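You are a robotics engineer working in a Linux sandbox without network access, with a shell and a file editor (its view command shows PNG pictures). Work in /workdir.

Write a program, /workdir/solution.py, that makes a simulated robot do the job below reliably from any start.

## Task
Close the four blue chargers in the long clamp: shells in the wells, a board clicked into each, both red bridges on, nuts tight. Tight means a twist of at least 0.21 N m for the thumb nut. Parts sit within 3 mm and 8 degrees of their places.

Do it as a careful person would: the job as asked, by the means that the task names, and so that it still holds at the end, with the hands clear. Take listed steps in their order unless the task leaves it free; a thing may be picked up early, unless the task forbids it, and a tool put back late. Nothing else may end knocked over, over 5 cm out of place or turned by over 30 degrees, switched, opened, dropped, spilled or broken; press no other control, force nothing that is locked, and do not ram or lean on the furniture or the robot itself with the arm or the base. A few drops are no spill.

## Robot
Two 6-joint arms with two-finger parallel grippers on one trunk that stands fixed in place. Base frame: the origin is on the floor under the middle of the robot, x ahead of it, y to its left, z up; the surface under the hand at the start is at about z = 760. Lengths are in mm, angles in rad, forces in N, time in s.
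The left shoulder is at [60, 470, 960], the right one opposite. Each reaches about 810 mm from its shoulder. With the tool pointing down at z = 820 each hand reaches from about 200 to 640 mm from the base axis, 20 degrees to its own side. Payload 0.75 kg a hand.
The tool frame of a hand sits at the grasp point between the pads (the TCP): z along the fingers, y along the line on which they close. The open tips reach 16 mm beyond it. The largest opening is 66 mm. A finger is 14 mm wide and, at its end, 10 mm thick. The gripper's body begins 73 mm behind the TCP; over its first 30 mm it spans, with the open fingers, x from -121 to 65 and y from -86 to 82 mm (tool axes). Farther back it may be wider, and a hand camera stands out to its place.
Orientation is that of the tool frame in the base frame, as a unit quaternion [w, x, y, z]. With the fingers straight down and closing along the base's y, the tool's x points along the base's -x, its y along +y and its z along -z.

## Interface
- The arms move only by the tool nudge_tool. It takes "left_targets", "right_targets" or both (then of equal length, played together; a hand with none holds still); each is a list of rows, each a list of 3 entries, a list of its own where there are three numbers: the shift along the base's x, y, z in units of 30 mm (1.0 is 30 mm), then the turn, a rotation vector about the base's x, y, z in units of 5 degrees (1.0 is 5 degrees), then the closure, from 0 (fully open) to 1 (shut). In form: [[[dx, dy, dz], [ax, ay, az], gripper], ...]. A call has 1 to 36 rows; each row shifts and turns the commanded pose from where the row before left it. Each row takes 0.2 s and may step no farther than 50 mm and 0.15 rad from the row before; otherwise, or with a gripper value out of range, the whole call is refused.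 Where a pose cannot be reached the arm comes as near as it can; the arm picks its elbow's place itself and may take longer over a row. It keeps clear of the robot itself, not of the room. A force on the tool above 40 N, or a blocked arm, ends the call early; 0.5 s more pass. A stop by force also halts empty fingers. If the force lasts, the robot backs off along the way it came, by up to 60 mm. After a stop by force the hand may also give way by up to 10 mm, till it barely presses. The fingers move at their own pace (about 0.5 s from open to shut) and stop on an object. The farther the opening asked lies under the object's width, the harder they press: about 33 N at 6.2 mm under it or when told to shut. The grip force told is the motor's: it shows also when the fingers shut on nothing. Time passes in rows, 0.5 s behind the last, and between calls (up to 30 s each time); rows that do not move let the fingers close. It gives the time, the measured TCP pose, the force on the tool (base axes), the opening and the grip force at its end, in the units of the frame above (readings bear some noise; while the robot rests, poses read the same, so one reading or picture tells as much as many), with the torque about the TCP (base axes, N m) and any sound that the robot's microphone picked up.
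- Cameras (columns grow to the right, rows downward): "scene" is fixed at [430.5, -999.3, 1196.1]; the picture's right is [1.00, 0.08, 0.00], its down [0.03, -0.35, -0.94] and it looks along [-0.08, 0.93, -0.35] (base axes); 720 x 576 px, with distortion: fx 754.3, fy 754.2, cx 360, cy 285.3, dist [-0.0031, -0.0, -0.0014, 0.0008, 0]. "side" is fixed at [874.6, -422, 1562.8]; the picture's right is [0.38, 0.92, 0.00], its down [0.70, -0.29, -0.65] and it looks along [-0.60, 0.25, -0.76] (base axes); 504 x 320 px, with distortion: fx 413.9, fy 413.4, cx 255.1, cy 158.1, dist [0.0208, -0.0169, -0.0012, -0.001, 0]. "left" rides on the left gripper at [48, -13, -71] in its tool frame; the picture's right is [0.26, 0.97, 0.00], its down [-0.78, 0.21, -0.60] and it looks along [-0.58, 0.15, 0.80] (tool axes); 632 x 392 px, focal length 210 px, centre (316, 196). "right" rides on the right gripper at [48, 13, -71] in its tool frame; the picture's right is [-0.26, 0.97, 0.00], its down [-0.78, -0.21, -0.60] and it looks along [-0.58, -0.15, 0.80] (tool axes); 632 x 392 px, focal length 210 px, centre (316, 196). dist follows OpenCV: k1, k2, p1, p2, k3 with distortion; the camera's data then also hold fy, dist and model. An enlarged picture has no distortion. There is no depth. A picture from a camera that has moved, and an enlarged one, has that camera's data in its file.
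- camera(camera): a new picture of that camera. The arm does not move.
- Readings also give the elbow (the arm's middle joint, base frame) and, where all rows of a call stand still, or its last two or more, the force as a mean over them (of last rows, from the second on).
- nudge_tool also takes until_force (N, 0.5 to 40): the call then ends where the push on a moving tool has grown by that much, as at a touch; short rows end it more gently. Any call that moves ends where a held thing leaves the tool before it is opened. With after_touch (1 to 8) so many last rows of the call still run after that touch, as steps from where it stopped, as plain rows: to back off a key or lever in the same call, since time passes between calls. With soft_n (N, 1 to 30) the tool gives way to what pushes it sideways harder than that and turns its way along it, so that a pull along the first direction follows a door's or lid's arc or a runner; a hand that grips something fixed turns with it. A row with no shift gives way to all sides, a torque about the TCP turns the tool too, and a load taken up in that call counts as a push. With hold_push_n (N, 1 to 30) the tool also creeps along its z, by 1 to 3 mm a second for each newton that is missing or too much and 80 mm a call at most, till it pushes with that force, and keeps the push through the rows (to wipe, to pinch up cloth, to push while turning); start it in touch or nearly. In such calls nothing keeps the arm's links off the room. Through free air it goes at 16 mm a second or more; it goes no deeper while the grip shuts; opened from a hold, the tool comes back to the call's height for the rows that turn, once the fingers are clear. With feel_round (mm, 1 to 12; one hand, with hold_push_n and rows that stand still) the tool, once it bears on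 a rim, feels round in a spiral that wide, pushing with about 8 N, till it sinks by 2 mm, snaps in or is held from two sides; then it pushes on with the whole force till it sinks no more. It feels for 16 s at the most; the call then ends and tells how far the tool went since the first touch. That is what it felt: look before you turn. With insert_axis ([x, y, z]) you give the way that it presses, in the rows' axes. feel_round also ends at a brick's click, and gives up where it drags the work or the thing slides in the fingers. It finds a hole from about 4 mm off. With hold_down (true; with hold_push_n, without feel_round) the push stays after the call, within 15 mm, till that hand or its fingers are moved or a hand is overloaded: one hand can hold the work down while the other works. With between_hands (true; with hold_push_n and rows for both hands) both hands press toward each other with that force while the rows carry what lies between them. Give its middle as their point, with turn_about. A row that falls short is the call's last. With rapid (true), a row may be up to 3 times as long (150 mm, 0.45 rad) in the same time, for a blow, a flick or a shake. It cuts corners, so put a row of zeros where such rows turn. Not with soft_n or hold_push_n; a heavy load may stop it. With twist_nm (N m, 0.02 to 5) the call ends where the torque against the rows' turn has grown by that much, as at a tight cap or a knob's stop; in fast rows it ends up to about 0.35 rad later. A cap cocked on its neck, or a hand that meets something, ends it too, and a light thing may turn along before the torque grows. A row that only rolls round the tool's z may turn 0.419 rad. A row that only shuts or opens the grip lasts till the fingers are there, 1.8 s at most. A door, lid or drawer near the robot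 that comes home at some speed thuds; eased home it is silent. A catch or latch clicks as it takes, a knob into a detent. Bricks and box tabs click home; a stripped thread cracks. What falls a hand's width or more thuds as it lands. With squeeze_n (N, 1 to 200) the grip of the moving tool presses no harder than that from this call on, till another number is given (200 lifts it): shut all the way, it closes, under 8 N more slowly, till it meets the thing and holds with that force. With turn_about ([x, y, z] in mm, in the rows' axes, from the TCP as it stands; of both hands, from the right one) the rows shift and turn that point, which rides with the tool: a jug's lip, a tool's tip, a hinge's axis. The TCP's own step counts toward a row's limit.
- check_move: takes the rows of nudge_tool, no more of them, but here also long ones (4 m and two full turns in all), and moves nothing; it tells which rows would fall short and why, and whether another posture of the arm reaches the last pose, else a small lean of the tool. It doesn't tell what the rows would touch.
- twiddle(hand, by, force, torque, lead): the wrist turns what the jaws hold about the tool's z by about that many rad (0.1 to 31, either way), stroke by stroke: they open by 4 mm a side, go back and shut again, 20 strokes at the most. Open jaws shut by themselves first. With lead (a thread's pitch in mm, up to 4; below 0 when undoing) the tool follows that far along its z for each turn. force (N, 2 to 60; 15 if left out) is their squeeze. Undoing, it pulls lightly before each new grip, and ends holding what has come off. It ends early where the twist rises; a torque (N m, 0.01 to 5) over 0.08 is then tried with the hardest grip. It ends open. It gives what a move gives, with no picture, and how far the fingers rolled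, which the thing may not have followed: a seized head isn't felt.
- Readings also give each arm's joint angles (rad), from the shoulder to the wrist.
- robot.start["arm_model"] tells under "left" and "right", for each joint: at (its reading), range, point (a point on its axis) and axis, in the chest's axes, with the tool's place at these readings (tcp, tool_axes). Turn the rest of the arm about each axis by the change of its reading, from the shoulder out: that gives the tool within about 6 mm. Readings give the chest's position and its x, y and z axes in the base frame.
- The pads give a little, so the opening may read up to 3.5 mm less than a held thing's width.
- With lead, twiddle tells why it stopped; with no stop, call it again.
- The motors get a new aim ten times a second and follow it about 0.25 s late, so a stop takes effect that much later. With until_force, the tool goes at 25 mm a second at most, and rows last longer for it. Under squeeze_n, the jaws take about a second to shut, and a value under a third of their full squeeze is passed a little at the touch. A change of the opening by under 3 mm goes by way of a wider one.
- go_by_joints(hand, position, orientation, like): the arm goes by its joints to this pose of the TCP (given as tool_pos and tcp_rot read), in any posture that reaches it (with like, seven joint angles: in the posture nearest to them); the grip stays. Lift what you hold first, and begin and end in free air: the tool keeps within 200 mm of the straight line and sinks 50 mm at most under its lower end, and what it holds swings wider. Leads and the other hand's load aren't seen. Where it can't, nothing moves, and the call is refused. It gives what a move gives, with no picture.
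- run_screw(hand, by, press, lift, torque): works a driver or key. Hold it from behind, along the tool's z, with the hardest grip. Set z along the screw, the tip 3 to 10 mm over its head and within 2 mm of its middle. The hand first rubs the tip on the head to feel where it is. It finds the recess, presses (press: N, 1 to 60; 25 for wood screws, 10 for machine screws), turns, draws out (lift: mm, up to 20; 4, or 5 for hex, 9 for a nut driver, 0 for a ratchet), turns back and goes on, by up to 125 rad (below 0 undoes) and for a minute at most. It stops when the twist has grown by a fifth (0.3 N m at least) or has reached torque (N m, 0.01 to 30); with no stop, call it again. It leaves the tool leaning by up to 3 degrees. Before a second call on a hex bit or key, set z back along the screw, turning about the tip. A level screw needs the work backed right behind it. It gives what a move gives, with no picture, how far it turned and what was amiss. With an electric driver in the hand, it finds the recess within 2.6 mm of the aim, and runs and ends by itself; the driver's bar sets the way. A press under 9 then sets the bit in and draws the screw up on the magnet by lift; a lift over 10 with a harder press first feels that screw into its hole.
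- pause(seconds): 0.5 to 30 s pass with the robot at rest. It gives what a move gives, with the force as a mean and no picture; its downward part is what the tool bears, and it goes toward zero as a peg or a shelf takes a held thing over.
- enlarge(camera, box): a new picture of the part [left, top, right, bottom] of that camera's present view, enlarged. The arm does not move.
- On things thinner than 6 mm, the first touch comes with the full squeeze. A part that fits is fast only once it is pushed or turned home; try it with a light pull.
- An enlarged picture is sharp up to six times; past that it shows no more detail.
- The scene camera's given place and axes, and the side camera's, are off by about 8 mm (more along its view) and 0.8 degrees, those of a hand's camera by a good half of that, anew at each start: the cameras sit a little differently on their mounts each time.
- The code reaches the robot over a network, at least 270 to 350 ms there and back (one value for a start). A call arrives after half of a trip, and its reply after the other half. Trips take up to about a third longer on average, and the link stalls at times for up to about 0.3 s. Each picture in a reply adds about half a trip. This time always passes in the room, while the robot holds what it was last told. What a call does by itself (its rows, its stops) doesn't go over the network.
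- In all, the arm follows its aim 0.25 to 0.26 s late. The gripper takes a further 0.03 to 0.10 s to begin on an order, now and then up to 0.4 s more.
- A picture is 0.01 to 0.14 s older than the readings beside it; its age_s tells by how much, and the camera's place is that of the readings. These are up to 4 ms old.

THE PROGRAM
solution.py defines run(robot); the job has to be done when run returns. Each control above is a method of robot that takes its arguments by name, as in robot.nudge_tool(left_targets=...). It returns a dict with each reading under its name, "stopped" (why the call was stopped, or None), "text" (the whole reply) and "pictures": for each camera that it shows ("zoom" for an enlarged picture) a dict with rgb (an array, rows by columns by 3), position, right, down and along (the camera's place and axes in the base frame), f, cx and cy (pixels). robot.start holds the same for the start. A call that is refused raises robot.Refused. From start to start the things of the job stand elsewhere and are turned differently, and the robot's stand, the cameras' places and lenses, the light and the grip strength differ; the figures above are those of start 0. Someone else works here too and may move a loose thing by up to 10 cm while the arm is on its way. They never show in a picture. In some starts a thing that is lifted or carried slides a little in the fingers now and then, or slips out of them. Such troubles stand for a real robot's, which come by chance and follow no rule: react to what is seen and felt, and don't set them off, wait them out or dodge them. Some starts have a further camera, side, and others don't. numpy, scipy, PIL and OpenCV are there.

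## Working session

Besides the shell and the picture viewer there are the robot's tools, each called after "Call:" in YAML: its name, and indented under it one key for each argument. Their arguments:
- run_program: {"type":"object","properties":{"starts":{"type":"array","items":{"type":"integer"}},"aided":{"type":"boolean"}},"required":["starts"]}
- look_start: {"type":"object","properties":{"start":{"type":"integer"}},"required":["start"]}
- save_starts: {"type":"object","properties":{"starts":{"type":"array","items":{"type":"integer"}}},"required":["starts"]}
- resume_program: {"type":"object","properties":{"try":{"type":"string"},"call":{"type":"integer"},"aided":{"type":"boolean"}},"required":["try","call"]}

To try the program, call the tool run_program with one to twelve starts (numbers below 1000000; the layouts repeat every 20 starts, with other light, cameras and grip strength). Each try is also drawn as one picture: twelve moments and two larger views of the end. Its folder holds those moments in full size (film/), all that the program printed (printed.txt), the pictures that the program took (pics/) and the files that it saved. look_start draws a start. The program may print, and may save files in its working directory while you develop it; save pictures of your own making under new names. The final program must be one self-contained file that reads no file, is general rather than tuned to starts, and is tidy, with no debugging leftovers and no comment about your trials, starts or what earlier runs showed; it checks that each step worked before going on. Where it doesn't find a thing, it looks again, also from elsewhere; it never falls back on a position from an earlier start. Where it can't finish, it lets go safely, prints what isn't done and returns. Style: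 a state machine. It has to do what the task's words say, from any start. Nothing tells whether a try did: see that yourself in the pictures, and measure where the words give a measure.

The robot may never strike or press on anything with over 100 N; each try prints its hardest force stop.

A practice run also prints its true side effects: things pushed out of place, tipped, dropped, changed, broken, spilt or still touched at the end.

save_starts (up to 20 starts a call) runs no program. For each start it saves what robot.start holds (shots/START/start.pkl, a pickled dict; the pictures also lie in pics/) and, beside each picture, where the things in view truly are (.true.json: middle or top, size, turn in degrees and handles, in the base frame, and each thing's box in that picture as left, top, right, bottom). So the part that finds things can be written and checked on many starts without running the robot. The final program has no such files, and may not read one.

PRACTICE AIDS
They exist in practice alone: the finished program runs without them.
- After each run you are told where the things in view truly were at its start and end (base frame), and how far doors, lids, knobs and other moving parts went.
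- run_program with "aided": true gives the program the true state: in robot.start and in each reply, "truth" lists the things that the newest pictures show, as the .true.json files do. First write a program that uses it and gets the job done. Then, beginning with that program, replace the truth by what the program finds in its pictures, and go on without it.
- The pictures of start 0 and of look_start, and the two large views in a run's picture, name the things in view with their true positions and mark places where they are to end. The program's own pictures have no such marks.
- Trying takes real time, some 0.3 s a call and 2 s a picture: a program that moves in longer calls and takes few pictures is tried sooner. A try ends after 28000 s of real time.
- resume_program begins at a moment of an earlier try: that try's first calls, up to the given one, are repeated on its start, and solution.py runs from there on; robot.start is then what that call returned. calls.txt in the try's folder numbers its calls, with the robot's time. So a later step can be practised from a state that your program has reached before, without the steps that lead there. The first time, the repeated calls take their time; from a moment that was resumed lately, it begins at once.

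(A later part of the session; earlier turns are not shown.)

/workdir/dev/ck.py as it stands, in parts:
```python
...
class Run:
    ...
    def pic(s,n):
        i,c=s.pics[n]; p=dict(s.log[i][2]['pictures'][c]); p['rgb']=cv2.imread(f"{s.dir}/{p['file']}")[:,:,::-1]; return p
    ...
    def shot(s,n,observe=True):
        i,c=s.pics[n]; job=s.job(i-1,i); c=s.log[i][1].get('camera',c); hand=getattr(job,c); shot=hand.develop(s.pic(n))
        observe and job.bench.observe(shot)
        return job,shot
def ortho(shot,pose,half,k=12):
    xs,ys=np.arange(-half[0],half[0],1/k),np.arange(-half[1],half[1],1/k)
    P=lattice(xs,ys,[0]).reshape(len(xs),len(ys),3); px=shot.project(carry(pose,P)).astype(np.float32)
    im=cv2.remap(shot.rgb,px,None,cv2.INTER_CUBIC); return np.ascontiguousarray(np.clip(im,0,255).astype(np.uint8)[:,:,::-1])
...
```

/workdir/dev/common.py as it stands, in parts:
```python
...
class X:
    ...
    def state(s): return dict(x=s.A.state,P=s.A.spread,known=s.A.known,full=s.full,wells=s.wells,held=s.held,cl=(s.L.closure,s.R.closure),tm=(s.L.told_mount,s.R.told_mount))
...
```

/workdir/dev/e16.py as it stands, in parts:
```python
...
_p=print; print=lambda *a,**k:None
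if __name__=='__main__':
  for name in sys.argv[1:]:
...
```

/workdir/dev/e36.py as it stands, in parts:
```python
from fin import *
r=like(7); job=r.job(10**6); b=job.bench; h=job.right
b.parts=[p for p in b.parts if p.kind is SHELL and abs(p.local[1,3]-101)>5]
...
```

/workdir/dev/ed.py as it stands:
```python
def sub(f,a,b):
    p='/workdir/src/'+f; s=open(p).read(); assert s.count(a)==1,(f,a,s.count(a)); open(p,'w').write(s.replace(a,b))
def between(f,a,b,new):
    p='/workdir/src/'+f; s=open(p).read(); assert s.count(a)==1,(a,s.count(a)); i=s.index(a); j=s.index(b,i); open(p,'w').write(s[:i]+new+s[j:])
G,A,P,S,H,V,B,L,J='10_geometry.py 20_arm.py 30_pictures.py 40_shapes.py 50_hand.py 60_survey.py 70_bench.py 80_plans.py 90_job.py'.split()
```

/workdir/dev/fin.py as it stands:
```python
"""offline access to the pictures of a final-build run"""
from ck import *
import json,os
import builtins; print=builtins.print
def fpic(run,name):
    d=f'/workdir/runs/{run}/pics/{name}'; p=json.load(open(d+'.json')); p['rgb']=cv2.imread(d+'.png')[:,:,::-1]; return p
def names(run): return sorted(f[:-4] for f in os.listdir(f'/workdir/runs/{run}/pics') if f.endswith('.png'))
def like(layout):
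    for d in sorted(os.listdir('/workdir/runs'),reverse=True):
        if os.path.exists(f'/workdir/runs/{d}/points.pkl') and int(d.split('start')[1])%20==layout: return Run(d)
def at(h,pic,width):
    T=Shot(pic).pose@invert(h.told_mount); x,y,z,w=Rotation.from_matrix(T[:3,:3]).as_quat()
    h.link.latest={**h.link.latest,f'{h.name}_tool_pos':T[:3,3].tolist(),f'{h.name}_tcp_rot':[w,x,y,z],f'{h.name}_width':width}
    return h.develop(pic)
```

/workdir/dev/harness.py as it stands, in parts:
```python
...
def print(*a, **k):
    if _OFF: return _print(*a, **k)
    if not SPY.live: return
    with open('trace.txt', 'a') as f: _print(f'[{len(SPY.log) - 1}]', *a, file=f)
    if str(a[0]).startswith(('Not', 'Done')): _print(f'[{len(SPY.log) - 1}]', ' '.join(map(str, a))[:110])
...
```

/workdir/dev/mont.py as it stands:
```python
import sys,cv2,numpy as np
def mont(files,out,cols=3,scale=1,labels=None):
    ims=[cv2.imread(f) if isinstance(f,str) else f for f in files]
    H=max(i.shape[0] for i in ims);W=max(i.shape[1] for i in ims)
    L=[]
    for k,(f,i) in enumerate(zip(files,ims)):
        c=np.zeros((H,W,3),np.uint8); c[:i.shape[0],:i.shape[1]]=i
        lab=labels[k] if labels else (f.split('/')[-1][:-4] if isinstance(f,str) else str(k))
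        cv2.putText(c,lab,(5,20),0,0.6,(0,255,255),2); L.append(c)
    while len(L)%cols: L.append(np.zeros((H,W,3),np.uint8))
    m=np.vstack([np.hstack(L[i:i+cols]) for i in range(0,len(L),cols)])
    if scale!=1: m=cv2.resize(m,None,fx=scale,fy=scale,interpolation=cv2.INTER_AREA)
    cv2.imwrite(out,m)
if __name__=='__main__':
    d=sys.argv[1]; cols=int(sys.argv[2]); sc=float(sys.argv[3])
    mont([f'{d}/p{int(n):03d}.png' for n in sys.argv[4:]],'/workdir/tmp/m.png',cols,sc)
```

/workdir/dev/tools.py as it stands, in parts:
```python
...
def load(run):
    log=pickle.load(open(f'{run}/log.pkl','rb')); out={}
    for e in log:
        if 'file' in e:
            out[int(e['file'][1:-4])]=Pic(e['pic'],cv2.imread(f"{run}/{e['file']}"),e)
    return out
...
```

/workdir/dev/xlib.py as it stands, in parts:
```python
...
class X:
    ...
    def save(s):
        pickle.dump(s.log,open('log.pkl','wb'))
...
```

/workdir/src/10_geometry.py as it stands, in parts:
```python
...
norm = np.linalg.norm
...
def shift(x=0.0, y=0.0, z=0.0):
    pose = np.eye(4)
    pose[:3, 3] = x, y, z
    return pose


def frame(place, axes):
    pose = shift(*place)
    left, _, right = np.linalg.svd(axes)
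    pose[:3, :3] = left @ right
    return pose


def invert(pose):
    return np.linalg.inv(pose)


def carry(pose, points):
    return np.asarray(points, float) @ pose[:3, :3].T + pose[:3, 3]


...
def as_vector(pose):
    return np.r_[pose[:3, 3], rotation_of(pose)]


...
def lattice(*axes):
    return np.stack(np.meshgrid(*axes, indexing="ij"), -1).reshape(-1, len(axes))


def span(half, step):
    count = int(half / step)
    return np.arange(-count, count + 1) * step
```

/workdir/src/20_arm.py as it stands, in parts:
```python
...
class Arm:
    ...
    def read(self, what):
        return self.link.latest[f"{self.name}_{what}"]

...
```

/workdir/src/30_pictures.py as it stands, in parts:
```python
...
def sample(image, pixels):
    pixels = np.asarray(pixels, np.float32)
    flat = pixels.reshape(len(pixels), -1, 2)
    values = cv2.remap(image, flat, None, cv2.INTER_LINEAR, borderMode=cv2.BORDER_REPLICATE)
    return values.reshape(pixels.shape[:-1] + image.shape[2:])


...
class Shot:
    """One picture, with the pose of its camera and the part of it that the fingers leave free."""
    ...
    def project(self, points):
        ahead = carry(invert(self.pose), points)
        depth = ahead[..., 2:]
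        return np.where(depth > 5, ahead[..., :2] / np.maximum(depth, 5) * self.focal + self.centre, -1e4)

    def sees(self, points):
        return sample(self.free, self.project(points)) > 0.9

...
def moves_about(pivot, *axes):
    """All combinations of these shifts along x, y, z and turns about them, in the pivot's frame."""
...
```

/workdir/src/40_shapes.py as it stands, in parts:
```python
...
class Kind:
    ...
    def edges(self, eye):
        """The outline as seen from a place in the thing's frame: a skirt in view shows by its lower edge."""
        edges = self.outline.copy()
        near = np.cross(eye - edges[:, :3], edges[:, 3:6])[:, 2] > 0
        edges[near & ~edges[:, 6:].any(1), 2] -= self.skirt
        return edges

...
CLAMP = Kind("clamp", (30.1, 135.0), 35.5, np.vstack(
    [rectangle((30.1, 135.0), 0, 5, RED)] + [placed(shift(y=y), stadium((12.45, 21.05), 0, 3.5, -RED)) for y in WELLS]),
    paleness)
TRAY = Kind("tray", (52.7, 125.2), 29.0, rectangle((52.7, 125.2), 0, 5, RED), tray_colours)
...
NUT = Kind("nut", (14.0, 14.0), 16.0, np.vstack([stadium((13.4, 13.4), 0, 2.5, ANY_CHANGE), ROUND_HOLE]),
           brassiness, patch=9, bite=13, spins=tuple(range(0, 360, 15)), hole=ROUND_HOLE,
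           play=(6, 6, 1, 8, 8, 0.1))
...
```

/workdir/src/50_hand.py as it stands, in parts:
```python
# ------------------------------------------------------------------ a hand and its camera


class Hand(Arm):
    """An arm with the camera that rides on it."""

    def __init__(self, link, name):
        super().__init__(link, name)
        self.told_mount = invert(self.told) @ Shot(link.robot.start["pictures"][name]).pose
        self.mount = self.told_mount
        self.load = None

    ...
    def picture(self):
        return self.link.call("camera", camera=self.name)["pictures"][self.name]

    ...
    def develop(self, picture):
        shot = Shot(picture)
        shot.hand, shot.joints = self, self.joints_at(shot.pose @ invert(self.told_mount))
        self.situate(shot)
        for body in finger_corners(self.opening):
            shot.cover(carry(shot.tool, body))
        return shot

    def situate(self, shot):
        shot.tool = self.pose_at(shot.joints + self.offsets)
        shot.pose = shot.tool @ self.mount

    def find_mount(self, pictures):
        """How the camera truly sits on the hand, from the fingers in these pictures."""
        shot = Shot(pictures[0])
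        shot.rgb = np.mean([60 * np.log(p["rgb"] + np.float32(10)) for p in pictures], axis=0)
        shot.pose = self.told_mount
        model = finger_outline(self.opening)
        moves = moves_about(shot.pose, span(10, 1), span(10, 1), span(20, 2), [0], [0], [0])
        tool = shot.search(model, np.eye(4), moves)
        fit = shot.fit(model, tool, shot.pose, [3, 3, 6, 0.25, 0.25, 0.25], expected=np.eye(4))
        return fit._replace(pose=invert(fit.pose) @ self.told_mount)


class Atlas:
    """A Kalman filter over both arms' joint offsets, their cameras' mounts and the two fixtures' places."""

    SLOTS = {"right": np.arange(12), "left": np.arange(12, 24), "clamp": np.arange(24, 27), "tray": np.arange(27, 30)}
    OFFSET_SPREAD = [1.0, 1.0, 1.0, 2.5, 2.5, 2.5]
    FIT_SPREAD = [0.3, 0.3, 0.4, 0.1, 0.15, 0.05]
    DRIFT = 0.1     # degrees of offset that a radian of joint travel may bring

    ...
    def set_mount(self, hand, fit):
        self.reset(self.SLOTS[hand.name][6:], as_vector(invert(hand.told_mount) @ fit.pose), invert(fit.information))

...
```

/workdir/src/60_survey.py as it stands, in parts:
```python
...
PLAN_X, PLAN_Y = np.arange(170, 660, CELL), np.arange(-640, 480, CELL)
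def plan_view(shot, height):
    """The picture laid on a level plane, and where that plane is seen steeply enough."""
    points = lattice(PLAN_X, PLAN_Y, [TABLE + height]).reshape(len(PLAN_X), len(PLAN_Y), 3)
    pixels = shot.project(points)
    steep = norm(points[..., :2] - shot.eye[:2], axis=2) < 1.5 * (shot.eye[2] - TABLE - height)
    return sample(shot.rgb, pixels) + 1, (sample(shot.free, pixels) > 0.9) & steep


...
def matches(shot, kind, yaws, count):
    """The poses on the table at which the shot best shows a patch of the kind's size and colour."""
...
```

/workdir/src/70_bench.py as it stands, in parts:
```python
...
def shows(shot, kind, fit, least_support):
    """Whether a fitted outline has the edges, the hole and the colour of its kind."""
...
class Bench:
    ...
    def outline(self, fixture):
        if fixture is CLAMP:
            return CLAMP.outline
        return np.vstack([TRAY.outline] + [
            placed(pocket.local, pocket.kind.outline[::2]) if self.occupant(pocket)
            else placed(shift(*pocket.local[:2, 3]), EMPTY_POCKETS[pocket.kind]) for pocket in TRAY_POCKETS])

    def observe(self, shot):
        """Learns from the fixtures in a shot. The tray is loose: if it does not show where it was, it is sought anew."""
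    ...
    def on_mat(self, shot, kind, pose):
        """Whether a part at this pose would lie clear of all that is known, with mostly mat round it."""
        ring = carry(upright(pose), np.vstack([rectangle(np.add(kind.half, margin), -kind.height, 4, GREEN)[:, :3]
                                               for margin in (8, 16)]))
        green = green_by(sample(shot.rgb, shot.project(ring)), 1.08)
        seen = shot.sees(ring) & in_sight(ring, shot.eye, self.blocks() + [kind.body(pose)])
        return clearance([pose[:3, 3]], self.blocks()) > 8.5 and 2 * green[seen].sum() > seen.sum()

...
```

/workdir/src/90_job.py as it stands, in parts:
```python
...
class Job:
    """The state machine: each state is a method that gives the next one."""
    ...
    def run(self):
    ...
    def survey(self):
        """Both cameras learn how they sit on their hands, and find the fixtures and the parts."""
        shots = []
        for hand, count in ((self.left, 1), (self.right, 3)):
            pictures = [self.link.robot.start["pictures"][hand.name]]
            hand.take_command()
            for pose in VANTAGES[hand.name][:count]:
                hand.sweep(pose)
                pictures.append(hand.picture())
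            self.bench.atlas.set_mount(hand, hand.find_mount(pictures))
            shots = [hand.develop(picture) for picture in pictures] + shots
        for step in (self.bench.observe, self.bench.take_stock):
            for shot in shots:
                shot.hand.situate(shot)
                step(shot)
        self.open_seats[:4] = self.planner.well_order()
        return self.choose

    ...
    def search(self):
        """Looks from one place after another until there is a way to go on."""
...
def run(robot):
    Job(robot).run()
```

View /workdir/tmp/a.png

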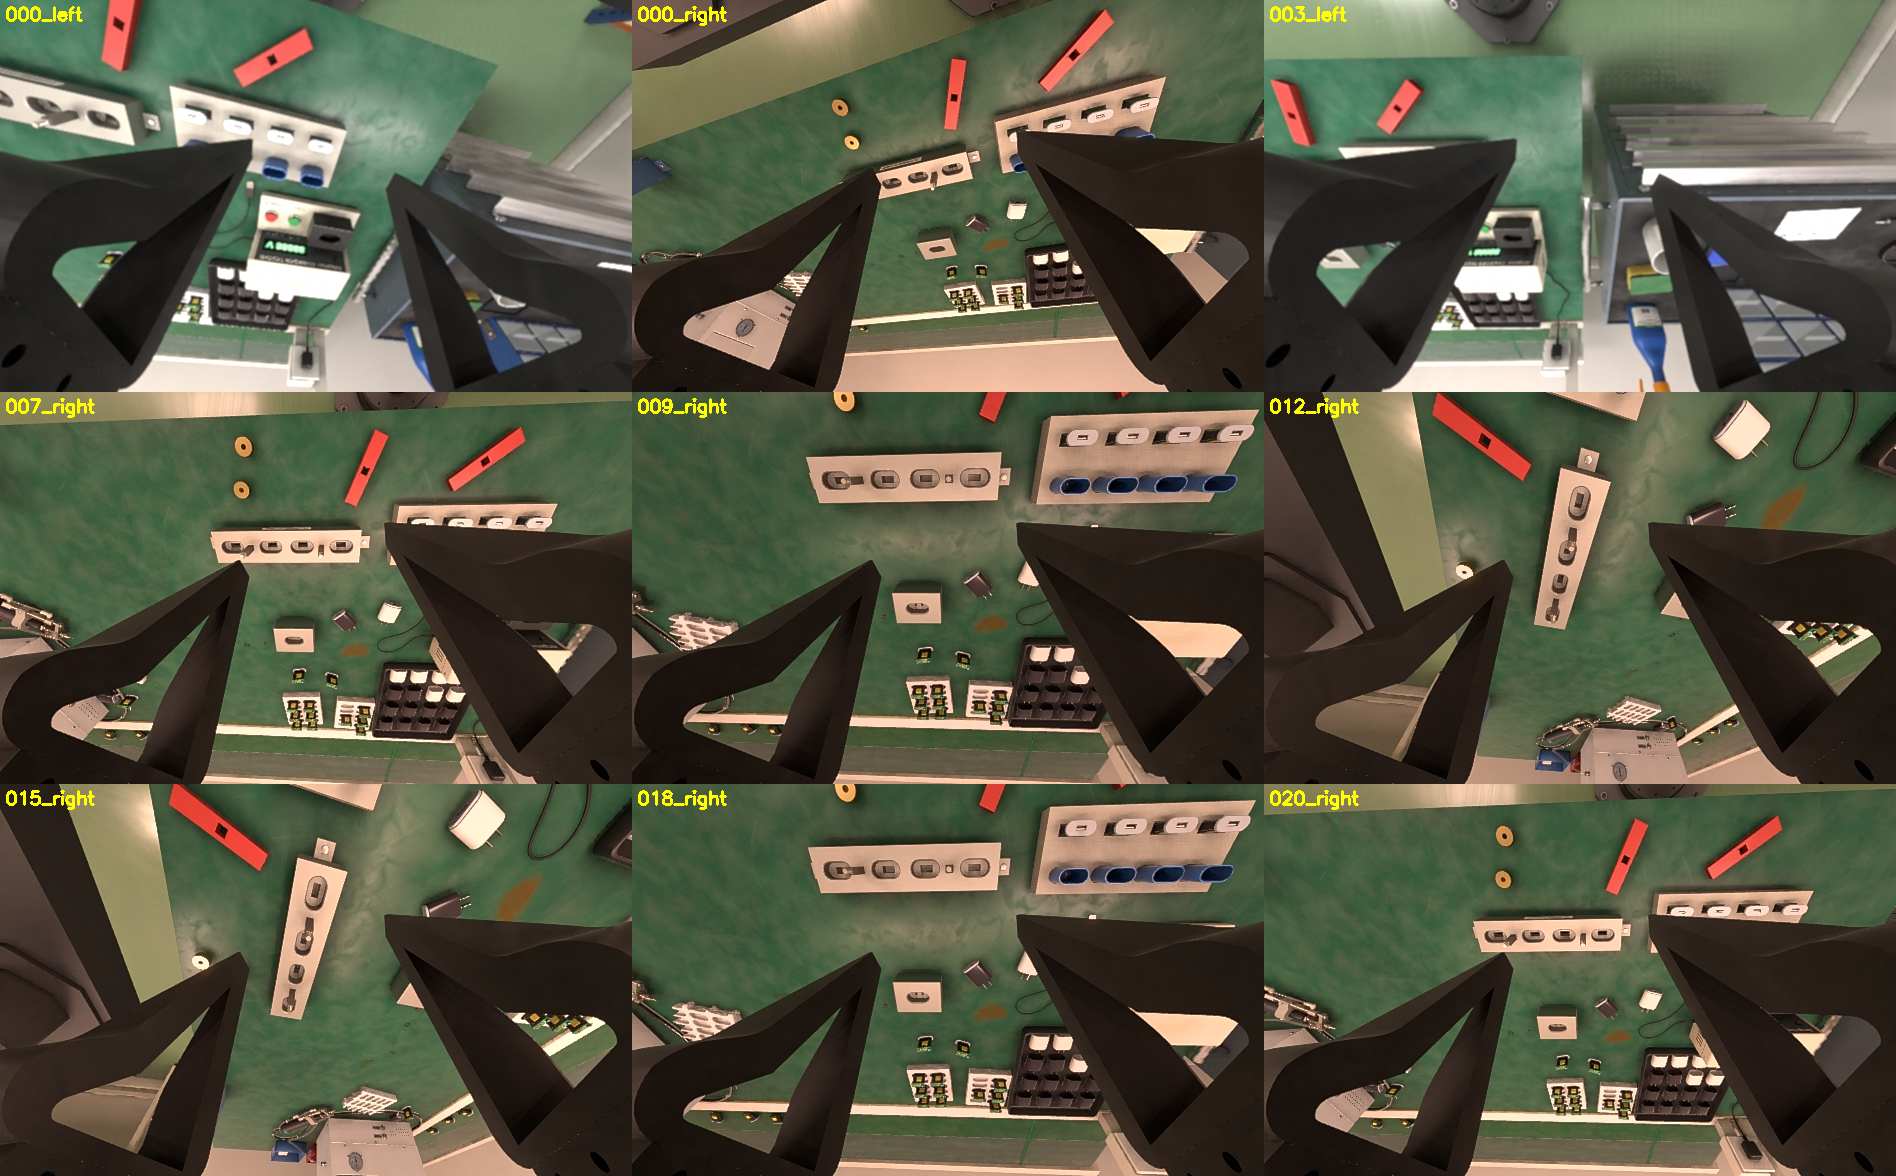

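```bash
cd /workdir/dev; cat > e47.py <<'EOF'
from fin import *
def replay(run,verbose=True):
    r=like(int(run.split('start')[1])%20); st=dict(r.log[0][2]); ns=names(run)
    st['pictures']={h:fpic(run,f'000_{h}') for h in ('left','right')}
    for h in ('left','right'):
        p0=r.pic(min(n for n,(i,c) in r.pics.items() if c==h and i==0)); T0=Shot(p0).pose
        w,x,y,z=st[f'{h}_tcp_rot']; told=frame(st[f'{h}_tool_pos'],Rotation.from_quat([x,y,z,w]).as_matrix())
        T=Shot(st['pictures'][h]).pose@invert(invert(told)@T0); x,y,z,w=Rotation.from_matrix(T[:3,:3]).as_quat()
        st[f'{h}_tool_pos']=T[:3,3].tolist(); st[f'{h}_tcp_rot']=[w,x,y,z]
    class R: Refused=Exception; start=st
    job=Job(R()); shots=[]
    for hand,count in ((job.left,2),(job.right,4)):
        pics=[fpic(run,n) for n in ns if hand.name in n][:count]
        fit=hand.find_mount(pics); verbose and print(hand.name,'mount',fit.support,as_vector(invert(hand.told_mount)@fit.pose).round(2))
        job.bench.atlas.set_mount(hand,fit); shots=[hand.develop(p) for p in pics]+shots
    return job,shots
if __name__=='__main__':
    job,shots=replay(sys.argv[1]); b=job.bench
    for s in shots:
        s.hand.situate(s)
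        for fx in (CLAMP,TRAY):
            ms=matches(s,fx,np.arange(-42,43,6),2); outl=b.outline(fx); o=[]
            for pose in ms:
                moves = moves_about(pose, span(8, 2.6), span(24, 3), span(20, 10), [0], [0], span(3, 3))
                p = s.search(outl, pose, moves, width=2.5); f=s.fit(outl, p, p, [20, 20, 15, 3, 3, 5], reaches=(10, 7, 5, 3, 2))
                o.append((pose[:2,3].round(),f.pose[:3,3].round(),round(f.support,2),f.count))
            print(s.hand.name,fx.name,o)
        b.observe(s); print('  known',[k.name for k in b.atlas.known],b.atlas.state[24:].round(1))
    s=shots[2]
    for n,(u,v) in dict(clamp=(250,75),clamp2=(330,100),tray=(500,65),mat=(100,100),bridge=(360,15),nut=(205,5),shell=(510,95),board=(540,42)).items():
        c=s.rgb[v-1:v+2,u-1:u+2].mean((0,1)); print(n,c.round(),(c/c[1]).round(2))
EOF
python3 e47.py 048_start1192
```

```text
left mount 0.9566372271629348 [-3.38 -1.33 -0.81  0.09 -0.07  0.39]
right mount 0.9896649260053981 [ 1.25  2.51  0.64 -0.09 -0.03  0.13]
right clamp [(array([ 224., -272.]), array([ 225., -276.,  796.]), 0.27, 216), (array([ 224., -240.]), array([ 224., -267.,  768.]), 0.27, 218)]
right tray [(array([ 222., -516.]), array([ 228., -488.,  773.]), 0.19, 362), (array([ 214., -428.]), array([ 205., -428.,  799.]), 0.26, 320)]
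  known [] [0. 0. 0. 0. 0. 0.]
right clamp []
right tray []
  known [] [0. 0. 0. 0. 0. 0.]
right clamp [(array([414.,  -2.]), array([415.,   4., 795.]), 0.53, 260)]
right tray []
  known [] [0. 0. 0. 0. 0. 0.]
right clamp []
right tray [(array([ 222., -300.]), array([ 248., -300.,  792.]), 0.29, 306)]
  known [] [0. 0. 0. 0. 0. 0.]
left clamp [(array([560., 108.]), array([569., 137., 804.]), 0.4, 250), (array([556.,  72.]), array([544.,  88., 835.]), 0.35, 238)]
left tray [(array([590.,  98.]), array([600.,  73., 794.]), 0.36, 350), (array([446.,  -2.]), array([447.,  -9., 793.]), 0.71, 285)]
  known [] [0. 0. 0. 0. 0. 0.]
left clamp [(array([232.,  34.]), array([232.,  25., 816.]), 0.33, 179), (array([232., 120.]), array([232., 107., 823.]), 0.26, 203)]
left tray [(array([210.,   8.]), array([210.,  17., 783.]), 0.31, 156), (array([210., 134.]), array([209., 125., 831.]), 0.24, 161)]
  known [] [0. 0. 0. 0. 0. 0.]
clamp [210. 166. 139.] [1.26 1.   0.84]
clamp2 [227. 179. 150.] [1.27 1.   0.84]
tray [186. 146. 121.] [1.27 1.   0.83]
mat [66. 87. 59.] [0.76 1.   0.67]
bridge [211.  59.  49.] [3.56 1.   0.82]
nut [253. 186. 110.] [1.36 1.   0.59]
shell [53. 57. 75.] [0.93 1.   1.32]
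board [220. 181. 166.] [1.22 1.   0.92]
```

```bash
cd /workdir/dev; ls ../shots | wc -l; ls ../runs | wc -l; cat > e48.py <<'EOF'
from fin import *
import glob
rows=[]
def stat(p,hand):
    s=Shot(p); rgb=s.rgb+1
    r,g,b=np.moveaxis(rgb,-1,0)
    pv,seen=plan_view(s,0); box=(PLAN_X>280)[:,None]&(PLAN_X<600)[:,None]&(PLAN_Y>-520)&(PLAN_Y<150)&seen
    c=pv[box]; c=c[(c[:,1]>c[:,0])&(c[:,1]>c[:,2])&(c[:,1]>50)]
    mat=np.median(c/c[:,1:2],0) if len(c)>200 else np.full(3,np.nan)
    f=np.vstack([rgb[200:380,:20].reshape(-1,3),rgb[200:380,-20:].reshape(-1,3)]) 
    f=rgb[330:390,np.r_[0:60,572:632]].reshape(-1,3); fin=np.median(f,0)
    pv,seen=plan_view(s,32); c=pv[box&seen]; c=c[(c[:,1]>120)&(c.max(1)<250)&(c[:,0]/c[:,1]>mat[0]*1.45)&(c[:,0]/c[:,1]<1.6)]
    pale=np.median(c/c[:,1:2],0) if len(c)>100 else np.full(3,np.nan)
    return np.r_[mat[[0,2]],(fin/fin[1])[[0,2]],pale[[0,2]],fin[1]]
seen=set()
for d in sorted(glob.glob('/workdir/shots/*'))+sorted(glob.glob('/workdir/runs/*'),reverse=True):
    n=int(d.split('start')[-1].split('/')[-1]) if d.split('start')[-1].split('/')[-1].isdigit() else None
    if n in seen: continue
    for h in ('left','right'):
        fs=glob.glob(d+f'/pics/000_{h}.png')
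        if not fs: continue
        p=json.load(open(fs[0][:-4]+'.json')); p['rgb']=cv2.imread(fs[0])[:,:,::-1]; seen.add(n)
        rows.append(np.r_[n,h=='right',stat(p,h)])
R=np.array(rows); np.save('/tmp/cast.npy',R); np.set_printoptions(precision=2,suppress=True,linewidth=150)
print(len(R)); print(np.nanpercentile(R[:,2:],[0,2,10,50,90,98,100],axis=0))
for k in (2,3):
    o=R[np.argsort(R[:,k])]; o=o[~np.isnan(o[:,k])]; print(o[:5]); print(o[-6:])
ok=~np.isnan(R).any(1); L=np.log(R[ok])
for a,b_ in ((2,6),(3,7),(4,6),(5,7)): print(a,b_,np.std(L[:,a]-L[:,b_]),np.std(L[:,b_]),np.exp(np.median(L[:,a]-L[:,b_])),np.polyfit(L[:,a],L[:,b_],1))
EOF
python3 e48.py 2>&1 | grep -v Warn
```

```text
20
188
  ok=~np.isnan(R).any(1); L=np.log(R[ok])
262
[[ 0.58  0.69  0.91  0.76  0.95  0.62 13.  ]
 [ 0.6   0.74  0.93  0.83  0.97  0.86 19.  ]
 [ 0.62  0.76  0.96  0.87  0.99  0.9  23.  ]
 [ 0.65  0.8   1.    0.93  1.03  0.94 30.  ]
 [ 0.71  0.84  1.07  0.97  1.08  0.97 38.9 ]
 [ 0.76  0.86  1.13  1.    1.16  0.99 45.  ]
 [ 0.82  0.89  1.31  1.07  1.53  1.   70.  ]]
[[1182.      1.      0.58    0.82    0.91    0.96    0.96    0.98   23.  ]
 [ 227.      1.      0.59    0.79    0.92    0.92    0.97    0.95   26.  ]
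 [1109.      1.      0.6     0.83    1.      1.02    1.      0.99   46.  ]
 [ 237.      1.      0.6     0.77    1.04    0.91    1.01    0.94   23.  ]
 [1187.      1.      0.6     0.81    0.97    0.94    1.      0.97   32.  ]]
[[1143.      0.      0.77    0.86    0.95    0.91    1.53    0.98   22.  ]
 [ 113.      0.      0.77    0.85    0.97    0.97     nan     nan   33.  ]
 [1003.      0.      0.77    0.85    0.97    0.91    1.53    0.95   32.  ]
 [ 203.      1.      0.77    0.8     1.12    0.88     nan     nan   17.  ]
 [1192.      1.      0.8     0.69    1.31    0.76    1.26    0.83   29.  ]
 [ 216.      0.      0.82    0.89    0.97    0.97     nan     nan   29.  ]]
[[1192.      1.      0.8     0.69    1.31    0.76    1.26    0.83   29.  ]
 [   2.      1.      0.62    0.71    1.07    0.86    1.07    0.88   14.  ]
 [1132.      1.      0.67    0.73    1.07    0.83    1.07    0.88   29.  ]
 [ 161.      1.      0.63    0.73    1.06    0.82    1.05    0.89   17.  ]
 [1018.      1.      0.76    0.73    1.14    0.84    1.15    0.86   43.  ]]
[[1143.      0.      0.77    0.86    0.95    0.91    1.53    0.98   22.  ]
 [ 100.      1.      0.68    0.86    0.97    0.97    1.      0.97   35.  ]
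 [ 222.      0.      0.71    0.87    0.96    0.96    1.14    0.93   27.  ]
 [1103.      1.      0.76    0.87    0.97    0.93     nan     nan   29.  ]
 [ 236.      0.      0.65    0.88    0.93    1.02    0.95    0.99   44.  ]
 [ 216.      0.      0.82    0.89    0.97    0.97     nan     nan   29.  ]]
2 6 0.04390437223707015 0.054169321595978856 0.6291231932722484 [0.7  0.33]
3 7 0.051076352406709775 0.0540281638333747 0.8499259149213227 [0.61 0.06]
4 6 0.05596132537669319 0.054169321595978856 0.9891004036298028 [0.45 0.03]
5 7 0.05169499016481529 0.0540281638333747 0.991669189390705 [ 0.56 -0.03]
```

```bash
cd /workdir/dev; cat > e49.py <<'EOF'
from e47 import *
import glob
rows=[]
runs=sorted(os.path.basename(d) for d in glob.glob('/workdir/runs/04[578]_*'))[int(sys.argv[1])::2]
for run in runs:
    try: job,shots=replay(run,False)
    except Exception as e: print(run,'ERR',e); continue
    b=job.bench
    for s in shots: s.hand.situate(s); b.observe(s)
    for h in (job.left,job.right):
        ss=[s for s in shots if s.hand is h]; F=np.vstack([s.rgb[s.free==0] for s in ss])
        a=F[F.max(1)<80].mean(0); lum=F.sum(1); c=F[lum<np.median(lum)].mean(0); q=np.percentile(lum,[30,70]); d=F[(lum>q[0])&(lum<q[1])].mean(0)
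        P=[]
        for s in ss:
            s.hand.situate(s)
            for fx,pts in ((CLAMP,lattice([-22,22],span(125,5),[0])),(TRAY,lattice([0],span(115,5),[0]))):
                if fx in b.atlas.known:
                    W=carry(b.atlas.pose(fx),pts); P+=[v for v in sample(s.rgb,s.project(W))[s.sees(W)] if v.max()<250 and v[1]>90]
        P=np.array(P); pale=np.median(P/P[:,1:2],0)[[0,2]] if len(P)>20 else [np.nan]*2
        rows.append(np.r_[int(run[-4:]),h is job.right,pale,(a/a[1])[[0,2]],(c/c[1])[[0,2]],(d/d[1])[[0,2]],a[1]])
np.save(f'/tmp/c{sys.argv[1]}.npy',np.array(rows))
EOF
(python3 e49.py 0 & python3 e49.py 1; wait); python3 -c "
import numpy as np
np.set_printoptions(precision=2,suppress=True,linewidth=150)
R=np.vstack([np.load('/tmp/c0.npy'),np.load('/tmp/c1.npy')]); print(R[R[:,0]==1192]); R=R[~np.isnan(R).any(1)]; L=np.log(R[:,2:]); print(len(R),np.percentile(R[:,2:],[0,10,50,90,100],axis=0))
for k in (2,4,6): e=L[:,k:k+2]-L[:,:2]; print(k,np.exp(e.mean(0)),e.std(0)*100,abs(e-e.mean(0)).max(0)*100,L[:,:2].std(0)*100)
"
```

```text
045_start1128 ERR 'NoneType' object is not subscriptable
   missed p0 tray s0.59/256
   missed p0 tray s0.00/0
047_start1168 ERR 'NoneType' object is not subscriptable
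[[1192.      0.       nan     nan    1.05    0.93    1.06    0.93    1.05    0.93   38.57]
 [1192.      1.       nan     nan    1.29    0.77    1.36    0.76    1.3     0.78   29.36]]
65 [[ 0.95  0.88  0.88  0.82  0.89  0.81  0.89  0.83 27.06]
 [ 0.99  0.9   0.94  0.88  0.95  0.87  0.94  0.88 28.31]
 [ 1.02  0.95  0.99  0.94  1.    0.93  0.99  0.93 33.26]
 [ 1.06  0.98  1.03  0.97  1.06  0.97  1.04  0.97 38.51]
 [ 1.1   1.    1.12  1.01  1.14  1.    1.12  1.   42.32]]
2 [0.97 0.99] [1.93 2.22] [5.2  6.02] [2.69 2.85]
4 [0.98 0.98] [1.89 2.13] [5.18 6.63] [2.69 2.85]
6 [0.97 0.98] [1.68 1.8 ] [4.52 5.07] [2.69 2.85]
[ WARN:0@15.229] global loadsave.cpp:275 findDecoder imread_('/workdir/runs/044_start1008/p003.png'): can't open/read file: check file path/integrity
[ WARN:0@42.795] global loadsave.cpp:275 findDecoder imread_('/workdir/runs/044_start1008/p003.png'): can't open/read file: check file path/integrity
```

```bash
cd /workdir/dev; cat > /tmp/e.py <<'EOF'
from ed import *
sub(H,'''a hand and its camera


class Hand(Arm):''','''a hand and its camera

FINGER_GREY = np.array([0.99, 1.0, 0.94])   # how the fingers look through a camera without a colour cast
MILD_CAST = 0.06


class Hand(Arm):''')
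sub(H,'''        self.mount = self.told_mount
''','''        self.mount, self.gains = self.told_mount, np.ones(3)
''')
sub(H,'''        shot = Shot(picture)
        shot.hand, shot.joints''','''        shot = Shot({**picture, "rgb": np.minimum(picture["rgb"] * self.gains, 255)})
        shot.hand, shot.joints''')
sub(H,'''        return fit._replace(pose=invert(fit.pose) @ self.told_mount)
''','''        return fit._replace(pose=invert(fit.pose) @ self.told_mount)

    def balance_colours(self, pictures):
        """Sets the gains that make a strong colour cast mild, from the fingers in these pictures."""
        fingers = np.vstack([shot.rgb[shot.free == 0] for shot in map(self.develop, pictures)])
        grey = np.log(fingers[fingers.max(1) < 80].mean(0) / FINGER_GREY)
        cast = grey - grey[1]
        excess = cast - np.clip(cast, -MILD_CAST, MILD_CAST)
        self.gains = np.exp(excess.max() - excess)
''')
sub(J,'''            shots = [hand.develop(picture) for picture in pictures] + shots
''','''            hand.balance_colours(pictures)
            shots = [hand.develop(picture) for picture in pictures] + shots
''')
EOF
PYTHONPATH=. python3 /tmp/e.py
python3 - <<'EOF'
s=open('e47.py').read()
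s=s.replace("def replay(run,verbose=True):","def replay(run,verbose=True,tint=(1,1,1),dim=1):")
s=s.replace("[:count]\n","[:count]\n        for p in pics: p['rgb']=np.clip(p['rgb']*np.array(tint)*dim,0,255).astype(np.uint8)\n")
s=s.replace("job.bench.atlas.set_mount(hand,fit);","job.bench.atlas.set_mount(hand,fit); hand.balance_colours(pics);")
s=s.replace("r=like(int(run.split('start')[1])%20);","r=like(7);")
open('e47.py','w').write(s)
EOF
cat > e50.py <<'EOF'
from e47 import *
import ck
def survey(run,**k):
    job,shots=replay(run,False,**k); b=job.bench
    for step in (b.observe,b.take_stock):
        for s in shots: s.hand.situate(s); step(s)
    return f"{run[-4:]} {k} gains {job.left.gains.round(2)} {job.right.gains.round(2)} known {sorted(x.name for x in b.atlas.known)} {b.atlas.state[24:].round(0)} "+' '.join(f'{p.kind.name[0]}{p.local[:2,3].round().astype(int)}' for p in b.parts if not p.carrier)+f' spots {len(b.spots)}'
if __name__=='__main__':
  for run in sys.argv[1:]:
    for k in ({},) if run.endswith('1192') else ({},dict(tint=(1.15,.9,.72)),dict(tint=(.78,.95,1.15)),dict(tint=(.82,1.05,.85)),dict(tint=(1.1,.88,1.1))):
        print(survey(run,**k),flush=True)
EOF
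(python3 e50.py 048_start1192 048_start1183 048_start1187 > /tmp/o6.txt 2>&1 & python3 e50.py 048_start1182 048_start1186 > /tmp/o7.txt 2>&1; wait); grep -v missed /tmp/o6.txt /tmp/o7.txt -h
```

```text
1192 {} gains [1. 1. 1.] [1.   1.23 1.41] known ['clamp', 'tray'] [ 459. -332.    0.  444.  -13.    0.] b[ 339 -196] n[ 364 -405] n[ 302 -390] b[329 -11] spots 457
1183 {} gains [1. 1. 1.] [1. 1. 1.] known ['clamp', 'tray'] [ 413. -383.    0.  361.  -78.  -13.] b[ 354 -375] b[357 132] n[ 470 -237] n[ 483 -137] spots 400
1183 {'tint': (1.15, 0.9, 0.72)} gains [1.   1.23 1.5 ] [1.   1.2  1.44] known ['clamp', 'tray'] [ 413. -384.   -0.  362.  -78.  -13.] b[ 354 -376] b[358 131] n[ 470 -237] spots 307
1183 {'tint': (0.78, 0.95, 1.15)} gains [1.23 1.1  1.  ] [1.29 1.11 1.  ] known ['clamp', 'tray'] [ 413. -384.   -0.  361.  -78.  -13.] b[ 354 -375] b[357 132] n[ 470 -237] n[ 484 -137] spots 424
1183 {'tint': (0.82, 1.05, 0.85)} gains [1.18 1.   1.2 ] [1.21 1.   1.19] known ['clamp', 'tray'] [ 413. -383.   -0.  361.  -78.  -13.] b[ 354 -375] b[357 132] n[ 470 -237] n[ 484 -137] spots 423
1183 {'tint': (1.1, 0.88, 1.1)} gains [1.   1.21 1.06] [1.   1.17 1.02] known ['clamp', 'tray'] [ 413. -384.   -0.  361.  -78.  -13.] b[ 354 -376] b[357 131] n[ 470 -237] n[ 483 -137] spots 312
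1187 {} gains [1. 1. 1.] [1. 1. 1.] known ['clamp', 'tray'] [ 462. -183.   -0.  449.  137.   -0.] b[ 354 -134] b[359  50] n[ 393 -238] n[538 -53] spots 781
1187 {'tint': (1.15, 0.9, 0.72)} gains [1.   1.2  1.38] [1.   1.16 1.36] known ['clamp', 'tray'] [ 464. -179.    0.  450.  139.    0.] b[ 355 -131] b[359  54] n[540 -49] n[ 395 -234] spots 689
1187 {'tint': (0.78, 0.95, 1.15)} gains [1.31 1.15 1.  ] [1.37 1.15 1.  ] known ['clamp', 'tray'] [ 463. -181.   -0.  449.  139.   -0.] b[ 354 -133] b[359  51] n[539 -52] n[ 393 -236] spots 859
1187 {'tint': (0.82, 1.05, 0.85)} gains [1.2  1.   1.14] [1.25 1.   1.16] known ['clamp', 'tray'] [ 463. -181.   -0.  449.  139.   -0.] b[ 354 -133] b[359  51] n[ 393 -236] n[539 -52] spots 861
1187 {'tint': (1.1, 0.88, 1.1)} gains [1.   1.19 1.  ] [1.04 1.19 1.  ] known ['clamp', 'tray'] [ 464. -179.    0.  450.  139.    0.] b[ 355 -130] b[359  54] n[ 394 -234] n[540 -49] spots 698
1182 {} gains [1. 1. 1.] [1.05 1.   1.  ] known ['clamp', 'tray'] [ 459. -229.   -0.  450.  106.   -6.] b[336 -69] b[323 138] n[511 -69] n[ 375 -199] spots 672
1182 {'tint': (1.15, 0.9, 0.72)} gains [1.   1.19 1.43] [1.   1.07 1.25] known ['clamp', 'tray'] [ 458. -229.   -0.  449.  107.   -6.] b[335 -69] b[322 138] n[510 -69] n[ 374 -200] spots 551
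1182 {'tint': (0.78, 0.95, 1.15)} gains [1.29 1.11 1.  ] [1.49 1.16 1.  ] known ['clamp', 'tray'] [ 458. -230.   -0.  449.  106.   -6.] b[335 -69] b[323 137] n[510 -70] n[ 375 -200] spots 695
1182 {'tint': (0.82, 1.05, 0.85)} gains [1.22 1.   1.19] [1.35 1.   1.15] known ['clamp', 'tray'] [ 458. -230.   -0.  450.  106.   -6.] b[336 -69] b[323 137] n[ 375 -200] n[511 -69] spots 703
1182 {'tint': (1.1, 0.88, 1.1)} gains [1.   1.17 1.02] [1.14 1.19 1.  ] known ['clamp', 'tray'] [ 457. -230.   -0.  449.  106.   -6.] b[334 -69] b[322 137] n[ 374 -200] n[509 -70] spots 553
1186 {} gains [1. 1. 1.] [1. 1. 1.] known ['clamp', 'tray'] [ 513. -332.    0.  499.  -19.   -5.] b[393 131] n[ 374 -300] b[375 -30] n[ 436 -292] n[614 176] spots 494
1186 {'tint': (1.15, 0.9, 0.72)} gains [1.   1.19 1.35] [1.   1.2  1.41] known ['clamp', 'tray'] [ 512. -332.    0.  499.  -20.   -5.] b[392 130] b[374 -30] n[ 374 -300] n[ 435 -292] spots 454
1186 {'tint': (0.78, 0.95, 1.15)} gains [1.37 1.18 1.  ] [1.32 1.14 1.  ] known ['clamp', 'tray'] [ 513. -332.    0.  499.  -19.   -5.] n[ 375 -300] b[394 130] b[375 -30] n[ 436 -291] spots 504
1186 {'tint': (0.82, 1.05, 0.85)} gains [1.22 1.   1.12] [1.21 1.   1.16] known ['clamp', 'tray'] [ 513. -332.    0.  499.  -19.   -5.] n[ 375 -300] b[375 -30] b[394 130] n[ 436 -292] n[614 178] spots 506
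1186 {'tint': (1.1, 0.88, 1.1)} gains [1.04 1.22 1.  ] [1.   1.18 1.  ] known ['clamp', 'tray'] [ 512. -332.    0.  499.  -20.   -5.] b[393 130] b[374 -30] n[ 374 -300] n[ 435 -292] n[614 176] spots 457
```

```bash
cd /workdir/dev; cat > e51.py <<'EOF'
from e47 import *
ims=[]
for run,k,P in (('048_start1183',dict(tint=(1.15,.9,.72)),(483,-137,776)),('048_start1183',{},(483,-137,776)),('048_start1186',{},(614,176,776))):
    job,shots=replay(run,False,**k); b=job.bench
    for s in shots: s.hand.situate(s); b.observe(s)
    row=[]
    for s in shots:
        s.hand.situate(s); ms=[m for m in matches(s,NUT,[0],4) if norm(m[:2,3]-P[:2])<15]
        o=''
        for m in ms:
            e=NUT.edges(carry(invert(m),s.eye)); f=s.fit(e,s.search(e,m,moves_about(m,span(8,1),span(8,1),[0],[0],[0],[0])),m,[6,6,1,6,6,.1],expected=m)
            o=f'sup {f.support:.2f} n {f.count} shows {shows(s,NUT,f,.75)} mat {b.on_mat(s,NUT,f.pose)} hole {s.fit(NUT.hole, f.pose, f.pose, [0.1] * 6, reaches=(2,)).support:.2f}'
        print(run,k,s.hand.name,s.sees([P]),o)
        row.append(ortho(s,shift(*P),(45,45),3))
    ims.append(np.hstack(row))
cv2.imwrite('/workdir/tmp/a.png',np.vstack(ims))
EOF
python3 e51.py | grep -v missed
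```

```text
048_start1183 {'tint': (1.15, 0.9, 0.72)} right [False] 
048_start1183 {'tint': (1.15, 0.9, 0.72)} right [ True] 
048_start1183 {'tint': (1.15, 0.9, 0.72)} right [ True] 
048_start1183 {'tint': (1.15, 0.9, 0.72)} right [ True] 
048_start1183 {'tint': (1.15, 0.9, 0.72)} left [False] 
048_start1183 {'tint': (1.15, 0.9, 0.72)} left [False] 
048_start1183 {} right [False] 
048_start1183 {} right [ True] 
048_start1183 {} right [ True] sup 1.00 n 52 shows True mat True hole 1.00
048_start1183 {} right [ True] sup 1.00 n 45 shows True mat True hole 1.00
048_start1183 {} left [False] 
048_start1183 {} left [False] 
048_start1186 {} right [False] 
048_start1186 {} right [False] 
048_start1186 {} right [False] 
048_start1186 {} right [False] 
048_start1186 {} left [ True] 
048_start1186 {} left [ True] sup 0.73 n 52 shows False mat True hole 0.38
```

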